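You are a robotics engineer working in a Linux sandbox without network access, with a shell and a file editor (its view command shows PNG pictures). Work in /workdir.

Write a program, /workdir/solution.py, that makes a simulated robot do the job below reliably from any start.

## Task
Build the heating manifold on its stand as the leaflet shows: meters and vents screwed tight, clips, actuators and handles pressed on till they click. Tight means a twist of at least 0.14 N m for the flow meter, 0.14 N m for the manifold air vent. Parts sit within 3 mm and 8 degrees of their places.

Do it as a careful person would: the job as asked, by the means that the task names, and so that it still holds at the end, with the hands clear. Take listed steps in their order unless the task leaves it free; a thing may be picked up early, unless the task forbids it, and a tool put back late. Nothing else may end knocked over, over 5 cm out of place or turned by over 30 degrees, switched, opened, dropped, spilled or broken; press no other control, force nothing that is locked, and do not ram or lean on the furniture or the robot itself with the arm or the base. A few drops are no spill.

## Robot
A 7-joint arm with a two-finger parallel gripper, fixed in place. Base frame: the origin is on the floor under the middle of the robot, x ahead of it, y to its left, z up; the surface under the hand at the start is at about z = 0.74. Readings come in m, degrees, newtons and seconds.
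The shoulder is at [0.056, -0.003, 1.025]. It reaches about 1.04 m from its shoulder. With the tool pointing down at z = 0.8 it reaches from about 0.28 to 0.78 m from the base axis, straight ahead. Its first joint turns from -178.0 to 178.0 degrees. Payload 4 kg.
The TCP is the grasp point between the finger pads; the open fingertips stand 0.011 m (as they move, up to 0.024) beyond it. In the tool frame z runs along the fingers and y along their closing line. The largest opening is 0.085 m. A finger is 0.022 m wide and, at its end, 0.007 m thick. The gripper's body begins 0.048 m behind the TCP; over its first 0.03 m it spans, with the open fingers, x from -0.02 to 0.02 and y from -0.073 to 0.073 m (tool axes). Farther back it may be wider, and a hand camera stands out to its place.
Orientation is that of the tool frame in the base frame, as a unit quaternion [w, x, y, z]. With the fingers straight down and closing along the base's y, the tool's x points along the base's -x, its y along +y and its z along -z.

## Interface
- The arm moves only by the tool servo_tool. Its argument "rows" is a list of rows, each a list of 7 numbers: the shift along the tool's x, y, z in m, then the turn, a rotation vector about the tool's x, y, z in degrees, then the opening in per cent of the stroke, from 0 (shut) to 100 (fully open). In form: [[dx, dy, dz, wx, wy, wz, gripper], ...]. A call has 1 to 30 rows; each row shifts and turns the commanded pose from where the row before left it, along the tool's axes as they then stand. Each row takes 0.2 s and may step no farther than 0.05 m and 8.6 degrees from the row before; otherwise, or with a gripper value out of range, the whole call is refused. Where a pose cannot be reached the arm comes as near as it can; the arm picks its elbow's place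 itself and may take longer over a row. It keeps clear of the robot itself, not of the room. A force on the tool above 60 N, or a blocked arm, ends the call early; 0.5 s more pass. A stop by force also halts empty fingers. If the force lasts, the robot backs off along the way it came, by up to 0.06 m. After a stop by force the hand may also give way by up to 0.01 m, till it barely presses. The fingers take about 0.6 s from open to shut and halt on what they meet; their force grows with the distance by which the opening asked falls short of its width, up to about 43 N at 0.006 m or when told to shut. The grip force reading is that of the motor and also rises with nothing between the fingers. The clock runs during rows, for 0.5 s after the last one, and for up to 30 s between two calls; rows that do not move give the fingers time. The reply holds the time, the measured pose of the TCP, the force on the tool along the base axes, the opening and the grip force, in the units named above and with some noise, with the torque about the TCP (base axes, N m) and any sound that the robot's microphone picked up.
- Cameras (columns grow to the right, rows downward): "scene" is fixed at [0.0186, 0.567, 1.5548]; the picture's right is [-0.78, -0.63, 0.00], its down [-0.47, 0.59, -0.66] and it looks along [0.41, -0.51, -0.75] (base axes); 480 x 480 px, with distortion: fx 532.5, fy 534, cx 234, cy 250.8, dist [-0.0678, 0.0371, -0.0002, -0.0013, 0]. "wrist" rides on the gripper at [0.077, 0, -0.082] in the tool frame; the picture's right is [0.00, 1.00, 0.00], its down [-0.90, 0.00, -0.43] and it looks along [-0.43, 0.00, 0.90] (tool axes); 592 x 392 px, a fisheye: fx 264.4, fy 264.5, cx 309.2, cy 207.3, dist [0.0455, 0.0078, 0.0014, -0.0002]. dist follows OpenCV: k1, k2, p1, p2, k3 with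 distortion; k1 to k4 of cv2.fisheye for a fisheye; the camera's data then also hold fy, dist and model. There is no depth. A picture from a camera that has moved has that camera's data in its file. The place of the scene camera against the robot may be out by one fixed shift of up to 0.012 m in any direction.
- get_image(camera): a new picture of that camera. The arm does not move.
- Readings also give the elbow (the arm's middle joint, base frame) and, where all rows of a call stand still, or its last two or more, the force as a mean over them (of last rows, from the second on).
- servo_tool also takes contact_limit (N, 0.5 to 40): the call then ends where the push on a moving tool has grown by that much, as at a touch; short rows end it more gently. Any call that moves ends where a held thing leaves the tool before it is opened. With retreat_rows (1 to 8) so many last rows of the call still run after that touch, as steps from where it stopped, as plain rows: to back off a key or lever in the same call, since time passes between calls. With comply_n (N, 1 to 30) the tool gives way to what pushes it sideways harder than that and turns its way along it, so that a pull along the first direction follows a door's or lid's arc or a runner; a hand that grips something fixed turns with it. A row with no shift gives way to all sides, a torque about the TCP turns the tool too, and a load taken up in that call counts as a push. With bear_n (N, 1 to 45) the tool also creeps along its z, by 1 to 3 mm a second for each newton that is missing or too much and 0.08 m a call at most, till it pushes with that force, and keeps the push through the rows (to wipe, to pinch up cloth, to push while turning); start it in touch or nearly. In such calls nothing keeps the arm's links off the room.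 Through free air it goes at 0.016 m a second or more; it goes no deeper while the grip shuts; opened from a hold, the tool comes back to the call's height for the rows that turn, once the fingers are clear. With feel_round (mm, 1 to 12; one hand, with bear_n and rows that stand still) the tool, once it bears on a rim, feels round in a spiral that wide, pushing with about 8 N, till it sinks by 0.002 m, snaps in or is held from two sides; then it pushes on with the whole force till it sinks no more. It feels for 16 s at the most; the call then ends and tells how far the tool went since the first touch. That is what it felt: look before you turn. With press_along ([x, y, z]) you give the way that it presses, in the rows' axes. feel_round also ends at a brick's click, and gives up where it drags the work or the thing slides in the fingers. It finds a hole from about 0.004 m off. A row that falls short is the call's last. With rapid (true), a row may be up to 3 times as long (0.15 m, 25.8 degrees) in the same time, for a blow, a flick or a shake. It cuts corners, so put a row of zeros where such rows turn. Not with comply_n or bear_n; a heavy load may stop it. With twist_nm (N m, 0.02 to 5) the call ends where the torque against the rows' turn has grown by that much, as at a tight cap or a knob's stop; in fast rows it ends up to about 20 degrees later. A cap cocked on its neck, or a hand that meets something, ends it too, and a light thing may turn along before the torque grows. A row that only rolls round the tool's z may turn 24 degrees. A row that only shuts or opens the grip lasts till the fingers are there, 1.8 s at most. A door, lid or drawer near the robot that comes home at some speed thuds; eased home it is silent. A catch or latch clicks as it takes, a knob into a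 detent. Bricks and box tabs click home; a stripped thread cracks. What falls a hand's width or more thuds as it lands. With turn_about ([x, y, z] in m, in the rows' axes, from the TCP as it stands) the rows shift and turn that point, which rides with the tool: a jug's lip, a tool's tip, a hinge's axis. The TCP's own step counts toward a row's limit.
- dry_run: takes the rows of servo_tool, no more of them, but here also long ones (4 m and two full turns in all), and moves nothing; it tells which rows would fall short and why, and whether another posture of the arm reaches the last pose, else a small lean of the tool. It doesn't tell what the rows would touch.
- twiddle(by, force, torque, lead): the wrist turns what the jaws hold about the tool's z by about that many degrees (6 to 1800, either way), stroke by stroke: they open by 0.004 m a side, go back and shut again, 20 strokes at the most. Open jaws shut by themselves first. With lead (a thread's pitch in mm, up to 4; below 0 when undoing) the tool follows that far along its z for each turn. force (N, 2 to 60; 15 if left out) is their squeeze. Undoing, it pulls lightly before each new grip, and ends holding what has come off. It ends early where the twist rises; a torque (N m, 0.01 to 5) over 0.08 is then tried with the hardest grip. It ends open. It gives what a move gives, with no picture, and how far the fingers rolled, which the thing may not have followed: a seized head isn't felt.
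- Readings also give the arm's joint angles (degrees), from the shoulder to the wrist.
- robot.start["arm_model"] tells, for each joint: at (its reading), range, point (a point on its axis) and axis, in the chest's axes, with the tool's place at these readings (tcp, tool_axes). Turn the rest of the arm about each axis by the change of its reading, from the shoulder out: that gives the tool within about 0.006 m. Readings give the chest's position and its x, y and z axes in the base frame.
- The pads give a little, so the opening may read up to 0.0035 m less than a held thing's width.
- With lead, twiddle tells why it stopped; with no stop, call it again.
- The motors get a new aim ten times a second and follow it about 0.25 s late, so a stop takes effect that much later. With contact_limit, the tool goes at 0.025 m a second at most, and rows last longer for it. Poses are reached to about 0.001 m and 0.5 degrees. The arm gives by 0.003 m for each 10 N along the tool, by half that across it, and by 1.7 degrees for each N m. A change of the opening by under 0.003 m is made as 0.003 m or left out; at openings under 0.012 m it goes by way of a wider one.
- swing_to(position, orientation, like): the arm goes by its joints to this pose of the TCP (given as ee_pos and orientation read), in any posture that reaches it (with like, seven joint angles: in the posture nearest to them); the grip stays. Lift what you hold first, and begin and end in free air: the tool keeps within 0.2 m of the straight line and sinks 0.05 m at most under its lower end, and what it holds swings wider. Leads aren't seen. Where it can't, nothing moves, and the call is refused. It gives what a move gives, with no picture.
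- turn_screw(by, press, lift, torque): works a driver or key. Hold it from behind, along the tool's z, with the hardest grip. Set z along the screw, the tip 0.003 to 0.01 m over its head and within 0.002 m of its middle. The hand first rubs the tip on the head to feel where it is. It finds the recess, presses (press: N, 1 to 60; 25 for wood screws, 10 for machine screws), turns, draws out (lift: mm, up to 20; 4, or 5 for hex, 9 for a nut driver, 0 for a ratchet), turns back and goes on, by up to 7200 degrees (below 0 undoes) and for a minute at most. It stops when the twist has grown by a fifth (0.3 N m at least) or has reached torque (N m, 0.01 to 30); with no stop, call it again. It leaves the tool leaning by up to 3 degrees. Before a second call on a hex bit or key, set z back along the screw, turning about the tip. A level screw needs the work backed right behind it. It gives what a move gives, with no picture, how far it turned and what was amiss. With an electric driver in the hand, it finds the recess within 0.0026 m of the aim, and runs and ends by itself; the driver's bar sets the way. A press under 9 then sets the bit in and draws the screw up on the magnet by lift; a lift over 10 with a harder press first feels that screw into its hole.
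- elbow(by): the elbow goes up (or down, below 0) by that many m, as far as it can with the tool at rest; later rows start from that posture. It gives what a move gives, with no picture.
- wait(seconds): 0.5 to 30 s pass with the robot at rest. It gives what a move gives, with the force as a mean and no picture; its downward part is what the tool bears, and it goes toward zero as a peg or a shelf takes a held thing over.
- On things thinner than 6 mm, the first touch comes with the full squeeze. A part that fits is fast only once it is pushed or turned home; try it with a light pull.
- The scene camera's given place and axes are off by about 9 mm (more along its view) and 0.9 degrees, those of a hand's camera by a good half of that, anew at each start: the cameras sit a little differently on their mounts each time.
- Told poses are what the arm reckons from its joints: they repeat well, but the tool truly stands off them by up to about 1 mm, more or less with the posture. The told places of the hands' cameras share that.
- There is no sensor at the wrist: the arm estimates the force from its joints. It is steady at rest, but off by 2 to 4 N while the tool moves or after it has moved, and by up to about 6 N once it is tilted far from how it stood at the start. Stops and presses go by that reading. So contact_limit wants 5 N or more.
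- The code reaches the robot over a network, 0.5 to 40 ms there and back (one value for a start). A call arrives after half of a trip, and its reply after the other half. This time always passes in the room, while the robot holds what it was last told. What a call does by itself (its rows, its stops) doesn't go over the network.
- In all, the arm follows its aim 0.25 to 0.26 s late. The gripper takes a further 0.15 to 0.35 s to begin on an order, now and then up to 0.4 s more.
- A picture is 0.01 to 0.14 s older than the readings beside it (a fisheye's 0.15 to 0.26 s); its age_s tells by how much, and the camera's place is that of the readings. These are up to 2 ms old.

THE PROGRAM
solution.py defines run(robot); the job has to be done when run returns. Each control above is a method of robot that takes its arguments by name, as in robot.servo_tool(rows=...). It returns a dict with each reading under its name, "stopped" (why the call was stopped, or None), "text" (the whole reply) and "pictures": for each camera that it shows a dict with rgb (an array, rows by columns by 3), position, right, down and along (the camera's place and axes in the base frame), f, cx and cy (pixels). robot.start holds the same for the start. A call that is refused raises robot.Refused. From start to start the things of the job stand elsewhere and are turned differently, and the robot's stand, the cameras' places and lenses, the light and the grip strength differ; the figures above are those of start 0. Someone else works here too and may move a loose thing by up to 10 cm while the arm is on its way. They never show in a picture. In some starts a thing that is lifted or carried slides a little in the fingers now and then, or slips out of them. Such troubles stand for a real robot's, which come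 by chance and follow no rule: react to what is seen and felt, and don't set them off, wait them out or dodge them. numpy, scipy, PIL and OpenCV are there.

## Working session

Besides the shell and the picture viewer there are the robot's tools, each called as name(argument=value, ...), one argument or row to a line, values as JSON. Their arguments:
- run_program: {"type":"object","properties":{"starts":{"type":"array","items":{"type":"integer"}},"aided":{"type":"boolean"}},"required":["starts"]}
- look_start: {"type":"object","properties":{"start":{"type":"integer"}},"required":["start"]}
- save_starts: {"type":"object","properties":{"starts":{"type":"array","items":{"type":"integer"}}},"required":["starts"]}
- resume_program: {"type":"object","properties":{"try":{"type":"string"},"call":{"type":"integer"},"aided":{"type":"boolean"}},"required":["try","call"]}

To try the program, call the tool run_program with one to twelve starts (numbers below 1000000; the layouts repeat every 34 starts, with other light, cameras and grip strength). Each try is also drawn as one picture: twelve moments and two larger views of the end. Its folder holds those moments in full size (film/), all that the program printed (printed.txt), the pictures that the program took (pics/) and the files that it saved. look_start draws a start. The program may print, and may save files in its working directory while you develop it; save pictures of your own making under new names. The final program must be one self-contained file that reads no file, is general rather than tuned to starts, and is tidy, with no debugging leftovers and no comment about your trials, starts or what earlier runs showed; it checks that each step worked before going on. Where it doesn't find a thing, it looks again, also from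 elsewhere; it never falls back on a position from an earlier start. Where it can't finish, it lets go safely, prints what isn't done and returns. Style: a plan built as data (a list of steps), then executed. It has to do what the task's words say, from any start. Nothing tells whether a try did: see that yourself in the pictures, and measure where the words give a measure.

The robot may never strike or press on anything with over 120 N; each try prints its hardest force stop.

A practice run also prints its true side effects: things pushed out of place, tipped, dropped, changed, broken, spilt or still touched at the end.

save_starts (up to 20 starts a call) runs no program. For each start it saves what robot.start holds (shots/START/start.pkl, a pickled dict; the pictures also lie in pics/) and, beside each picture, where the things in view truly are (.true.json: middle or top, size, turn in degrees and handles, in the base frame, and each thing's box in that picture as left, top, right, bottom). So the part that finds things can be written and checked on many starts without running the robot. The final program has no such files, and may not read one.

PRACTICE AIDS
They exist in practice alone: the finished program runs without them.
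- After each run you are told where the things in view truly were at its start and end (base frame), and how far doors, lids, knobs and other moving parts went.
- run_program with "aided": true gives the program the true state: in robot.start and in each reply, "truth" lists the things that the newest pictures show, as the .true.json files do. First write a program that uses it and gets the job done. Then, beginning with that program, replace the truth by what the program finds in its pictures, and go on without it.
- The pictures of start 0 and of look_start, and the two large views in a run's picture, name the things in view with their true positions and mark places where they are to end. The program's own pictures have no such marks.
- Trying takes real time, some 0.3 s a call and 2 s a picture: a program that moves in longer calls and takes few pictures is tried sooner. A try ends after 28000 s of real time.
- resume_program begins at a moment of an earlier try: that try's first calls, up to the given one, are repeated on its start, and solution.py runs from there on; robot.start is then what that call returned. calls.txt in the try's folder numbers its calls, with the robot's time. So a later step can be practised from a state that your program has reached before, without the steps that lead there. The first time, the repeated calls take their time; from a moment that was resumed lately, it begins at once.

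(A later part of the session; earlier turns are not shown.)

```bash
cd /workdir && cat src/c_vision.py src/d_arm.py
```

```text
# ---------------------------------------------------------------- pictures

def chroma(rgb):
    total = rgb.sum(-1) + 30.0
    return np.stack([(rgb[..., 0] - rgb[..., 2]) / total, (rgb[..., 0] - rgb[..., 1]) / total], -1)


CAMERA = pose((0.077, 0, -0.082), np.c_[Y, unit((-0.9024, 0, -0.4308)), unit((-0.4308, 0, 0.9024))])


class View:
    """A picture of the hand's camera, taken with the TCP at a given place and the fingers at a given width."""

    def __init__(self, picture, tcp, width, mount):
        self.rgb = picture["rgb"]
        self.focal = np.array([picture["f"], picture["fy"]])
        self.middle, self.lens = np.array([picture["cx"], picture["cy"]]), picture["dist"]
        axes = Rotation.from_matrix(np.array([picture["right"], picture["down"], picture["along"]]).T).as_matrix()
        self.tool, self.width = pose(tcp, axes @ CAMERA[:3, :3].T), width
        self.set_mount(mount)

    def set_mount(self, mount):
        """mount: the camera's true pose in the tool frame."""
        self.T = self.tool @ mount
        self.eye = self.T[:3, 3]

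    def spread(self, r2):
        k = self.lens
        return 1 + r2 * (k[0] + r2 * (k[1] + r2 * (k[2] + r2 * k[3])))

    def project(self, points):
        eye, axes, focal, middle = (a.astype(points.dtype) for a in (self.eye, self.T[:3, :3], self.focal, self.middle))
        c = (points - eye) @ axes
        r = np.hypot(c[..., 0], c[..., 1]) + 1e-12
        t = np.arctan2(r, c[..., 2])
        return c[..., :2] * (t * self.spread(t * t) / r)[..., None] * focal + middle

    def rays(self, pixels):
        xy = (pixels - self.middle) / self.focal
        t = r = np.linalg.norm(xy, axis=-1, keepdims=True) + 1e-12
        for _ in range(8):
            t = r / self.spread(t * t)
        return np.concatenate([xy / r * np.sin(t), np.cos(t)], -1) @ self.T[:3, :3].T

    def shows(self, pixels, margin=2):
        inside = ((pixels > margin) & (pixels < np.array(self.rgb.shape[1::-1]) - 1 - margin)).all(-1)
        return inside & (np.linalg.norm((pixels - self.middle) / self.focal, axis=-1) < 1.1)


def sample(image, pixels):
    flat = np.ascontiguousarray(pixels, np.float32).reshape(-1, 2)
    count = len(flat)
    flat = np.resize(flat, (count // 1024 + 1, 1024, 2))
    values = cv2.remap(image, flat, None, cv2.INTER_LINEAR, borderMode=cv2.BORDER_REPLICATE)
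    return values.reshape((-1,) + image.shape[2:])[:count].reshape(pixels.shape[:-1] + image.shape[2:])


def first_hits(view, rays, bodies):
    """Depth, material, surface normal and index of the first of the bodies (shape, pose) that each ray meets."""
    depth, material, which = np.full(len(rays), np.inf), np.zeros(len(rays), int), np.full(len(rays), -1)
    facet = np.zeros_like(rays)
    for i, (shape, T) in enumerate(bodies):
        to = apply(T, shape.centre) - view.eye
        k = np.nonzero(to @ to - np.maximum(rays @ to, 0) ** 2 < shape.radius ** 2)[0]
        if len(k):
            d, m, n = shape.cast(apply(inverse(T), view.eye), rays[k] @ T[:3, :3])
            nearer = d < depth[k]
            k = k[nearer]
            depth[k], material[k], facet[k], which[k] = d[nearer], m[nearer], n[nearer] @ T[:3, :3].T, i
    return depth, material, facet, which


# ---------------------------------------------------------------- fitting shapes to the edges in pictures

STEP = 0.5


def outline(shape, T, view, others=(), spacing=2.5):
    """Visible points on the shape's edges: places, pixels, normals, and how the look changes across them."""
    eye = apply(inverse(T), view.eye)
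    facing = np.einsum("esk,ek->es", shape.sides, eye - shape.edges.mean(1)) > 0
    rim = np.nonzero(facing[:, 0] != facing[:, 1])[0]
    chosen = np.r_[rim, np.nonzero(facing.all(1) & shape.sharp)[0]]
    ends = apply(T, shape.edges[chosen])
    length = np.linalg.norm(np.diff(view.project(ends), axis=1)[:, 0], axis=1).clip(1e-6, 600)
    total = np.cumsum(length)
    marks = np.arange(spacing / 2, total[-1], spacing)
    k = np.searchsorted(total, marks)
    along = ends[k, 1] - ends[k, 0]
    points = ends[k, 1] - along * ((total[k] - marks) / length[k])[:, None]
    pixels = view.project(points)
    normals = unit(view.project(points + unit(along) * 1e-4) - pixels)[:, ::-1] * [1, -1]
    keep = view.shows(pixels, 4)
    points, pixels, normals, edge = points[keep], pixels[keep], normals[keep], chosen[k][keep]
    rays = view.rays(np.vstack([pixels + 0.4 * normals, pixels - 0.4 * normals]))
    depth, material, facet, which = (np.stack(np.split(a, 2)) for a in first_hits(view, rays, [(shape, T), *others]))
    distance = np.linalg.norm(points - view.eye, axis=1)
    looks = MATERIAL_LOOKS[material]
    change = (looks[0] - looks[1])[:, :3]
    change[:, 2] *= np.abs(change[:, 2]) > np.hypot(*looks[..., 5])
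    coloured = np.hypot(change[:, 0], change[:, 1]) > 0.13
    keep = (depth > distance * 0.975).all(0) & ((depth < distance * 1.04) & (which == 0)).any(0)
    rise = (facet[0] * facet[1]).sum(1) < 0.9
    keep &= ~np.isnan(change[:, 0]) & (coloured | (change[:, 2] != 0) | rise)
    change[coloured, 2], change[~coloured, :2] = 0, 0
    return points[keep], pixels[keep], normals[keep], unit(np.nan_to_num(change[keep])), edge[keep]


def edge_profiles(view, pixels, normals, change, reach):
    """How well the expected edge shows at each half pixel along the normals; only the peaks are kept."""
    half = int(reach / STEP)
    steps = np.arange(-half - 6, half + 7) * STEP
    line = pixels[:, None] + steps[:, None] * normals[:, None]
    across = normals[:, None, ::-1] * [1, -1]
    rgb = sample(np.float32(view.rgb), np.array([line - across, line, line + across])).mean(0)

    def at(k):
        return rgb[:, 6 + k:len(steps) - 6 + k]

    slope = (at(1) + at(2) - at(-1) - at(-2)) / 2
    grey = slope.mean(-1)
    strength = np.sqrt(grey ** 2 + 3 * ((slope - grey[..., None]) ** 2).mean(-1))
    ahead, behind = (at(2) + at(3) + at(4)) / 3, (at(-2) + at(-3) + at(-4)) / 3
    tint = np.einsum("nkc,nc->nk", chroma(ahead) - chroma(behind), change[:, :2])
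    light = np.log((ahead.sum(-1) + 30) / (behind.sum(-1) + 30)) * change[:, 2:]
    uncoloured = ~change[:, :2].any(1, keepdims=True)
    strength = strength * np.maximum(ramp(tint, 0.02, 0.14) + ramp(light, 0.02, 0.2), 0.5 * uncoloured)
    left, mid, right = strength[:, :-2], strength[:, 1:-1], strength[:, 2:]
    peak = (mid > left) & (mid >= right)
    offset = steps[7:-7] + STEP * np.where(peak, (right - left) / (2 * (2 * mid - left - right) + 1e-6), 0)
    score = peak * mid ** 2 / (mid ** 2 + 12.0 ** 2) * np.sqrt(mid / (mid.max(1, keepdims=True) + 1e-6))
    best = np.argsort(-score, axis=1)[:, :4]
    return np.take_along_axis(offset, best, 1), np.take_along_axis(score, best, 1)


def observe(shape, T, view, others, reach):
    """Edge points, the pixels that each moves across its edge per metre, and where edges show near it."""
    points, pixels, normals, change, edge = outline(shape, T, view, others)
    gain = np.stack([((view.project(points + e * 1e-4) - pixels) * normals).sum(1) / 1e-4 for e in np.eye(3)], 1)
    return (points, gain, *edge_profiles(view, pixels, normals, change, reach), edge)


def agree(J, offsets, scores, stiffness, start, blur):
    """The parameters that bring most points onto edges, by annealed least squares; stiffness pulls them to start."""
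    x = np.zeros(J.shape[1])
    for sigma in np.geomspace(blur, 0.6, 7):
        for _ in range(2):
            miss = offsets - (J @ x)[:, None]
            w = scores * np.exp(-0.5 * (miss / sigma) ** 2)
            w /= (w.sum(1, keepdims=True) + 0.2) * max(sigma, 1.0) ** 2
            H = J.T @ (J * w.sum(1)[:, None]) + np.diag(stiffness)
            x = x + np.linalg.solve(H, J.T @ (w * miss).sum(1) + stiffness * (start - x))
    support = (scores * np.exp(-0.5 * ((offsets - (J @ x)[:, None]) / 0.9) ** 2)).max(1)
    return x, support


def fit(shape, T, views, sigma, others=lambda view: (), reaches=(6, 3), axes=np.eye(3)):
    """Refine a pose on the edges in the views. sigma: how unsure it is along (mm) and about (degrees) the axes.

    Returns the pose and the share of the outline that lies on edges."""
    stiffness = 1 / np.r_[np.array(sigma[:3]) * MM, np.radians(sigma[3:])].clip(1e-7) ** 2
    gone, support = np.zeros(6), np.zeros(1)
    for reach in reaches:
        centre = apply(T, shape.centre)
        points, gain, offsets, scores, _ = (np.concatenate(a) for a in zip(
            *[observe(shape, T, view, others(view), reach) for view in views]))
        if len(points) < 20:
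            return T, 0.0
        J = np.c_[gain @ axes, np.cross(points - centre, gain) @ axes]
        x, support = agree(J, offsets, scores, stiffness, -gone, reach / 2)
        T, gone = nudged(T, np.r_[axes @ x[:3], axes @ x[3:]], centre), gone + x
    return T, float(support.mean())


def calibrate(things, views, mount):
    """Fit the camera's pose on the hand, together with the poses of things on the bench, to the edges in the views."""
    sigma = np.r_[[8 * MM] * 3, [0.015] * 3, np.tile([0.02, 0.02, 1e-4, 1e-3, 1e-3, 0.1], len(things))]
    gone = np.zeros(len(sigma))
    for reach in (10, 8, 5, 3, 3):
        found = []
        for (k, thing), view in itertools.product(enumerate(things), views):
            others = [(shape, view.tool) for shape in hand_in_view(round(view.width / MM))]
            points, gain, offsets, scores, _ = observe(*thing.body, view, others, reach)
            J = np.zeros((len(points), len(sigma)))
            J[:, :6] = -np.c_[gain @ view.T[:3, :3], np.cross(points - view.eye, gain) @ view.T[:3, :3]]
            J[:, 6 + 6 * k:12 + 6 * k] = np.c_[gain, np.cross(points - thing.T[:3, 3], gain)]
            found.append((J, offsets, scores))
        x, support = agree(*(np.concatenate(a) for a in zip(*found)), 20 / sigma ** 2, -gone, reach / 2)
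        mount, gone = mount @ nudged(np.eye(4), x[:6], np.zeros(3)), gone + x
        for k, thing in enumerate(things):
            thing.T = nudged(thing.T, x[6 + 6 * k:12 + 6 * k], thing.T[:3, 3])
        for view in views:
            view.set_mount(mount)
    return mount, float(support.mean())


# ---------------------------------------------------------------- the arm's postures

SHOULDER, UPPER_ARM, FOREARM, WRIST_TO_TCP = np.array([0.06, 0, 1.0248]), 0.4208, 0.3144, 0.3095
JOINT_LOW, JOINT_HIGH = np.array([[-175, -126, -175, 6, -175, -117, -175], [175, 126, 175, 145, 175, 117, 175]])
FLANGE = np.diag([-1.0, -1, 1])
MAST = np.array([-0.11, 0.14])
DOWN = turn(X, 180)


def spun(axis, radians):
    K, a = np.cross(np.eye(3), axis), np.asarray(radians)[..., None, None]
    return np.eye(3) + np.sin(a) * K + (1 - np.cos(a)) * (K @ K)


def tool_and_forearm(joints):
    """Tool poses, and points along the forearm, for an array of joint angles."""
    q = np.radians(joints).T
    upper = spun(Z, q[0]) @ spun(Y, q[1])
    fore = upper @ spun(Z, -q[2]) @ spun(Y, q[3])
    hand = fore @ spun(Z, -q[4]) @ spun(Y, q[5]) @ spun(Z, -q[6]) @ FLANGE
    forearm = (SHOULDER + UPPER_ARM * upper[:, :, 2])[:, None] + np.linspace(0, FOREARM, 8)[:, None] * fore[:, None, :, 2]
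    T = np.tile(np.eye(4), (len(joints), 1, 1))
    T[:, :3, :3], T[:, :3, 3] = hand, forearm[:, -1] + WRIST_TO_TCP * hand[:, :, 2]
    return T, forearm


def clear_of_mast(forearm):
    return np.linalg.norm(forearm[..., :2] - MAST, axis=-1).min(-1) > 0.172


def postures(tools):
    """Joint angles that reach each tool pose, one set per place of the elbow, and how awkward each is (inf: no)."""
    swivel, shoulder, wrist = np.array(list(itertools.product(range(-45, 46, 15), (1, -1), (1, -1)))).T
    to = (tools[:, :3, 3] - WRIST_TO_TCP * tools[:, :3, 2] - SHOULDER)[:, None]
    d, u = np.linalg.norm(to, axis=-1), unit(to)
    up = unit(Z - u * u[..., 2:])
    lift = np.arccos(((UPPER_ARM ** 2 + d * d - FOREARM ** 2) / (2 * UPPER_ARM * d)).clip(-1, 1))[..., None]
    s = np.radians(swivel)[:, None]
    e = u * np.cos(lift) + np.sin(lift) * (up * np.cos(s) + np.cross(u, up) * np.sin(s))
    q1, q2 = np.arctan2(shoulder * e[..., 1], shoulder * e[..., 0]), shoulder * np.arccos(e[..., 2].clip(-1, 1))
    upper = spun(Z, q1) @ spun(Y, q2)
    f = np.einsum("nkji,nkj->nki", upper, to - e * UPPER_ARM)
    q3 = -np.arctan2(f[..., 1], f[..., 0])
    q4 = np.arccos(((d * d - UPPER_ARM ** 2 - FOREARM ** 2) / (2 * UPPER_ARM * FOREARM)).clip(-1, 1)) + 0 * q3
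    M = (upper @ spun(Z, -q3) @ spun(Y, q4)).swapaxes(-1, -2) @ (tools[:, None, :3, :3] @ FLANGE)
    q5, q6 = -np.arctan2(wrist * M[..., 1, 2], wrist * M[..., 0, 2]), wrist * np.arccos(M[..., 2, 2].clip(-1, 1))
    q = np.degrees(np.stack([q1, q2, q3, q4, q5, q6, -np.arctan2(wrist * M[..., 2, 1], -wrist * M[..., 2, 0])], -1))
    room = np.minimum(q - JOINT_LOW, JOINT_HIGH - q).min(-1)
    cost = np.abs(swivel) / 45 + np.abs(q[..., 2]) / 120 + (np.abs(q[..., 4]) / 130) ** 2 + 2 * ramp(-room, -22, -4) ** 2
    forearm = SHOULDER + np.linspace(e * UPPER_ARM, to, 5, axis=-2)
    return q, np.where((room > 4) & (e[..., 0] > -0.15) & clear_of_mast(forearm), cost, np.inf)


def plumb_postures(tools, rise):
    """The best posture at each tool pose that also serves for a straight move up by rise, and its awkwardness."""
    (q, low), (above, high) = postures(tools), postures(shift(z=rise) @ tools)
    cost = np.where(np.abs(above - q).max(-1) < 60, np.maximum(low, high), np.inf)
    best = np.arange(len(tools)), cost.argmin(1)
    return q[best], cost[best]


def nearest_posture(tool, joints):
    q, cost = (a[0] for a in postures(tool[None]))
    cost = cost + np.abs(q - joints).sum(1) / 40
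    return q[cost.argmin()] if np.isfinite(cost.min()) else None


# ---------------------------------------------------------------- the hand and what is in its way

STROKE = 0.085


def fingertip(width):
    """How far the fingertips stand beyond the TCP."""
    return float(np.interp(width, [0, 0.021, 0.042, 0.06, 0.085], [0.024, 0.0235, 0.0215, 0.018, 0.011]))


@functools.lru_cache(None)
def finger_shapes(width_mm):
    """The fingers and the links behind them."""
    h, tip, wide = width_mm / 2, fingertip(width_mm * MM) / MM, 61 + 12 * width_mm / 85
    finger = [(h, tip), (h + 7, tip), (h + 13.5, tip - 12), (h + 13.5, tip - 42), (h, tip - 42)]
    link = [(h + 2, tip - 39), (h + 16, tip - 39), (h + 32, tip - 48), (wide, -62), (wide, -85), (4, -85), (4, -55)]
    link = cv2.convexHull(np.float32(link))[:, 0]
    return [Shape([Solid("vague", np.array(side) * (k, 1), -half, half, "x") for k in (1, -1)])
            for side, half in ((finger, 11), (link, 19.5))]


@functools.lru_cache(None)
def hand_in_view(width_mm):
    """All that the hand may hide from its camera."""
    h, tip = width_mm / 2, fingertip(width_mm * MM) / MM
    pads = [box("vague", 13, (k * (h - 1), k * (h + 13)), (tip - 45, tip + 1)) for k in (1, -1)]
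    return [*finger_shapes(width_mm), Shape(pads + [box("vague", 21, 44, (-90, -44))])]


HAND_BODY = Shape([box("vague", 21, 42, (-100, -48)), rod("vague", 80, -140, -85, sides=12),
                   rod("vague", 96, -350, -140, sides=12), box("vague", (-55, -30), 19, (-122, -82)),
                   box("vague", (30, 100), 16, (-116, -80)), box("vague", (35, 82), 48, (-167, -138))])


@functools.lru_cache(None)
def hand_points(narrow_mm, wide_mm):
    """Points on the fingers and on the rest of the hand, as it opens from one width to the other."""
    (fingers, links), (open_fingers, open_links) = finger_shapes(narrow_mm), finger_shapes(wide_mm)
    return (np.vstack([fingers.skin(4), open_fingers.skin(4)]),
            np.vstack([links.skin(12), open_links.skin(6), HAND_BODY.skin(14)]))


def lowest_of_hand(tools, width):
    """For each tool pose, the height of the hand's lowest point."""
    corners = np.vstack([shape.corners for shape in (*finger_shapes(round(width / MM)), HAND_BODY)])
    return (tools[:, 2, :3] @ corners.T).min(1) + tools[:, 2, 3]


class Terrain:
    """The height of the highest thing over each spot of the bench, and the tool poses at which something went wrong."""
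    CELL, CORNER, SIZE = 0.002, np.array([-0.2, -1.1]), (750, 1100)

    def __init__(self, bodies, mishaps=()):
        self.heights, self.swollen, self.mishaps = np.full(self.SIZE, BENCH, np.float32), {}, mishaps
        for shape, T in bodies:
            for solid in shape.solids:
                cells = self.cells(apply(T, solid.corners))
                (i0, j0), (i1, j1) = np.min(cells, 1), np.max(cells, 1) + 1
                xy = np.stack(np.mgrid[i0:i1, j0:j1], -1) * self.CELL + self.CORNER
                n = solid.normals @ T[:3, :3].T
                z = (solid.offsets + n @ T[:3, 3] + 0.5 * MM - xy @ n[:, :2].T) / np.where(abs(n[:, 2]) < 1e-6, 1e-6, n[:, 2])
                upper = n[:, 2] > -1e-6
                top = z[..., upper].min(-1)
                patch = self.heights[i0:i1, j0:j1]
                np.maximum(patch, np.where(top >= z[..., ~upper].max(-1), top, 0), out=patch)

    def cells(self, points):
        return tuple(((points[..., k] - self.CORNER[k]) / self.CELL + 0.5).astype(int).clip(0, self.SIZE[k] - 1) for k in (0, 1))

    def under(self, points, margin_mm=0):
        """The greatest height within a margin of each point."""
        if margin_mm not in self.swollen:
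            n = int(margin_mm * MM / self.CELL) * 2 + 1
            tenths = np.int16(self.heights / (0.1 * MM) + 0.5)
            self.swollen[margin_mm] = cv2.dilate(tenths, cv2.getStructuringElement(cv2.MORPH_ELLIPSE, (n, n)))
        return self.swollen[margin_mm][self.cells(points)] * np.float32(0.1 * MM)

    def gap(self, tools, points, margin_mm):
        """For each tool pose, how far points that ride with it stay above all things within a margin."""
        placed = points.astype(np.float32) @ np.float32(tools[:, :3, :3]).swapaxes(1, 2) + np.float32(tools[:, None, :3, 3])
        return (placed[..., 2] - self.under(placed, margin_mm)).min(1)

    def arm_clear(self, joints):
        forearm = tool_and_forearm(joints)[1]
        return ((forearm[..., 2] - self.under(forearm, 60)).min(1) > 0.06) & clear_of_mast(forearm)

    def strain(self, tools, narrow, wide, rise=0.06):
        """How tight and awkward it is to lower the hand to each pose (inf: it can't be done), and its joint angles."""
        fingers, body = hand_points(round(narrow / MM), round(wide / MM))
        cost, joints = np.full(len(tools), np.inf), np.zeros((len(tools), 7))
        k = np.arange(len(tools))
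        for points, margin, least in ((fingers[::25], 2, 1.2), (body[::25], 2, 3), (fingers, 2, 1.2), (body, 2, 3)):
            k = k[self.gap(tools[k], points, margin) > least * MM]
        if len(k):
            joints[k], cost[k] = plumb_postures(tools[k], rise)
            k = k[np.isfinite(cost[k])]
        if len(k):
            cost[k] += np.where(self.arm_clear(joints[k]), 0, np.inf)
            high, round_about = tools[k].copy(), self.under(tools[k, :3, 3], 60)
            high[:, 2, 3] = np.maximum(high[:, 2, 3], np.maximum(BENCH + 0.18, round_about + 0.07))
            cost[k] += np.where(round_about > BENCH + 0.08, 4, 2) * np.isinf(postures(high)[1].min(1))
            for points, margin, least, weight in ((body[::3], 4, 4, 2), (body[::3], 8, 7, 1.5), (body[::3], 14, 14, 0.5),
                                                  (fingers, 4, 1, 1.5), (fingers, 8, 1, 0.5)):
                cost[k] += weight * (self.gap(tools[k], points, margin) < least * MM)
        for tool in self.mishaps:
            cost += (np.abs(tools - tool)[:, :2] * (1, 1, 1, 12) < 0.35).all((1, 2))
        return cost, joints


# ---------------------------------------------------------------- moving

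NO_LOAD = np.zeros((0, 3))


class Setback(Exception):
    """Something did not go as planned; the step is tried anew from what the cameras then show."""


class Arm:
    def __init__(self, robot):
        self.robot, self.heard, self.load = robot, "", NO_LOAD
        self.read(robot.start)
        self.aim, self.bound_for, self.opening = self.tool, self.tool, self.width

    def read(self, reply):
        w, x, y, z = reply["orientation"]
        self.tool = pose(reply["ee_pos"], Rotation.from_quat([x, y, z, w]).as_matrix())
        self.joints, self.force = np.array(reply["joint angles"]), np.array(reply["contact_force"])
        self.width, self.squeeze = reply["gripper_width"], reply["gripper_force"]
        self.heard += "".join(line for line in reply["text"].split("\n") if line.startswith("heard"))
        return reply

    def order(self, control, **arguments):
        try:
            return self.read(control(**arguments))
        except self.robot.Refused as refusal:
            raise Setback(str(refusal)) from None

    def rows(self, steps, **options):
        grip = float(np.clip(self.opening / STROKE * 100, 0, 100))
        return self.order(self.robot.servo_tool, rows=[[*map(float, step), grip] for step in steps], **options)

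    def hold(self, count=2, **options):
        return self.rows([np.zeros(6)] * count, **options)

    def jaws(self, opening):
        self.opening = opening
        self.hold(2)

    def move(self, goal, step=0.03, **options):
        """Straight to a pose. Returns why it was stopped, or None."""
        way = goal[:3, 3] - self.aim[:3, 3]
        spin = Rotation.from_matrix(self.aim[:3, :3].T @ goal[:3, :3]).as_rotvec()
        n = int(np.clip(max(np.linalg.norm(way) / step, np.degrees(np.linalg.norm(spin)) / 6) + 1, 1, 29))
        axes = self.aim[:3, :3] @ Rotation.from_rotvec(np.outer(np.arange(n), spin / n)).as_matrix()
        steps = [np.r_[way / n @ R, np.degrees(spin / n)] for R in axes]
        stopped = self.rows(steps + [np.zeros(6)], **options)["stopped"]
        astray = np.linalg.norm(self.tool[:3, 3] - goal[:3, 3]) > 3 * MM
        self.aim = self.tool if stopped or astray else goal
        return stopped

    def rise(self, height, step=0.015):
        goal = shift(z=height) @ self.tool
        self.move(shift(z=height) @ self.aim, step)
        if goal[2, 3] - self.tool[2, 3] > 4 * MM:
            self.move(goal, step)

    def settle(self, goal):
        """To a nearby pose in free air, as exactly as the joints' steps allow."""
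        self.move(goal, 0.01)
        for _ in range(5):
            miss = goal[:3, 3] - self.tool[:3, 3]
            if np.linalg.norm(miss[:2]) < 0.35 * MM and abs(miss[2]) < MM:
                return
            if np.linalg.norm(miss) > 4 * MM:
                raise Setback("the hand does not get to its place")
            self.move(pose(0.7 * miss) @ self.aim)

    def lower(self, depth, force=7):
        """Straight down till it touches, by depth at the most. Returns whether it touched."""
        return bool(self.move(shift(z=-depth) @ self.aim, 0.003, contact_limit=force))

    def swing(self, goal, joints, splits=2):
        """By the joints to a pose; a long way, or one that is refused, is taken in halves."""
        if np.abs(joints - self.joints).max() < 170:
            x, y, z, w = Rotation.from_matrix(goal[:3, :3]).as_quat()
            with contextlib.suppress(self.robot.Refused):
                reply = self.read(self.robot.swing_to(position=goal[:3, 3].tolist(), orientation=[w, x, y, z], like=joints.tolist()))
                self.aim = self.tool if reply["stopped"] else goal
                if reply["stopped"]:
                    raise Setback(reply["stopped"])
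                return
        if not splits:
            raise Setback("the arm can't swing there")
        middle = (self.joints + joints) / 2
        self.swing(tool_and_forearm(middle[None])[0][0], middle, splits - 1)
        self.swing(goal, joints, splits - 1)

    def swing_clear(self, terrain, start, end, snug):
        """Whether the joints may go straight from start to end; snug (0 to 2) allows less room near both ends."""
        joints = np.linspace(start, end, int(np.abs(end - start).max() / (1 if snug else 2.5)) + 3)
        tools = tool_and_forearm(joints)[0]
        p = tools[:, :3, 3]
        chord = unit(p[-1] - p[0])
        if p[:, 2].min() < min(p[0, 2], p[-1, 2]) - 0.04 or np.linalg.norm(np.cross(p - p[0], chord), axis=1).max() > 0.17:
            return False
        fingers, body = hand_points(round(self.width / MM), round(self.width / MM))
        points = np.vstack([fingers[::12], body[::5], self.load])
        away = np.minimum(np.linalg.norm(p - p[0], axis=1), np.linalg.norm(p - p[-1], axis=1))
        level = np.minimum(snug, (away < 0.07) * 1 + (away < 0.04))
        return terrain.arm_clear(joints).all() and all((terrain.gap(tools[level == i], points, margin) > least * MM).all()
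                                                       for i, (margin, least) in enumerate(((24, 18), (8, 10), (2, 3))))

    def way(self, terrain, start, end, snug, splits=2):
        """The postures by which the joints may go from start to end, lifted where the tool would dip; empty if there are none."""
        if self.swing_clear(terrain, start, end, snug):
            return [end]
        middle = (start + end) / 2
        first, tool, last = tool_and_forearm(np.array([start, middle, end]))[0]
        dip = (first[2, 3] + last[2, 3]) / 2 - tool[2, 3]
        stop = nearest_posture(shift(z=dip + 0.01) @ tool, middle) if splits and dip > 0.005 else None
        if stop is None or np.abs(stop - middle).max() > 40:
            return []
        there = self.way(terrain, start, stop, snug, splits - 1)
        onward = there and self.way(terrain, stop, end, snug, splits - 1)
        return onward and there + onward

    def ladder(self, terrain, tool, joints):
        """Costs, poses and postures at which a swing may begin or end: over a pose, or aslant where the reach ends."""
        rungs, inward = [(0, tool, joints)], unit((SHOULDER - tool[:3, 3]) * (1, 1, 0))
        for way in (Z, Z + inward, Z - inward):
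            last = joints
            for height in np.arange(1, 8 if way is Z else 5) * 0.04:
                q = nearest_posture(pose(way * height) @ tool, last)
                if q is None or np.abs(q - last).max() > 50 or way is not Z and not self.swing_clear(terrain, last, q, 1):
                    break
                rungs.append((height * np.linalg.norm(way), pose(way * height) @ tool, last := q))
            if len(rungs) > 5:
                break
        return rungs

    def beyond(self, rungs):
        """Postures higher than a ladder goes, with the tool turned outward so that the wrist need not bend so far."""
        _, top, joints = max(rungs, key=lambda rung: rung[1][2, 3])
        for lift, tilt in ((0.06, 12), (0.12, 24)) if top[2, 3] < BENCH + 0.25 else ():
            tool = pose(top[:3, 3] + Z * lift) @ turn(np.cross(top[:3, 3] - SHOULDER, Z), tilt) @ pose(axes=top[:3, :3])
            if (q := nearest_posture(tool, joints)) is not None:
                yield q

    def route(self, terrain, goal, joints):
        """The lowest free way to a pose: where to rise to, the postures to swing through, and where that ends."""
        starts, ends = self.ladder(terrain, self.tool, self.joints), self.ladder(terrain, goal, joints)
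        here, there = (heading(T[:3, 3] - WRIST_TO_TCP * T[:3, 2] - SHOULDER) for T in (self.tool, goal))
        stops = [np.array([here + s * (there - here), *posture, self.joints[6] + s * (joints[6] - self.joints[6])])
                 for posture in ((25, 0, 95, 0, 60), (35, 0, 65, 0, 80), (12, 0, 85, 0, 83)) for s in (0.5, 1, 0)]
        stops += [*self.beyond(starts), *self.beyond(ends)]
        for snug in range(3):
            for (_, up, start), (_, down, end) in sorted(itertools.product(starts, ends), key=lambda pair: pair[0][0] + pair[1][0]):
                if way := self.way(terrain, start, end, snug):
                    return up, way, down
            out = [(cost, up, way) for q in stops for cost, up, start in starts if (way := self.way(terrain, start, q, snug))]
            back = [(cost, down, [q] + way) for q in stops for cost, down, end in ends if (way := self.way(terrain, q, end, snug))]
            for (_, up, first), (_, down, last) in sorted(itertools.product(out, back), key=lambda pair: (
                    pair[0][0] + pair[1][0] + np.abs(pair[0][2][-1] - pair[1][2][0]).sum() / 200)):
                if self.swing_clear(terrain, first[-1], last[0], snug):
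                    return up, first + last[first[-1] is last[0]:], down
        keep('noway', terrain.heights.astype(np.float16), self.tool, self.joints, self.width, self.load, goal, joints)  # DBG
        raise Setback("no free way for the arm")

    def travel(self, terrain, goal, joints):
        """Up as far as needed, across by the joints, and down."""
        self.bound_for, joints = goal, nearest_posture(goal, joints)
        if joints is None:
            raise Setback("a place is out of reach")
        for _ in range(5):
            up, way, down = self.route(terrain, goal, joints)
            if up is self.tool:
                break
            self.move(pose((up - self.tool)[:3, 3]) @ self.aim, 0.025)
        else:
            raise Setback("the hand does not get high enough")
        for q in way[:-1]:
            self.swing(tool_and_forearm(q[None])[0][0], q)
        self.swing(down, way[-1])
        if down is not goal and (stopped := self.move(goal, 0.02)):
            raise Setback(stopped)
```

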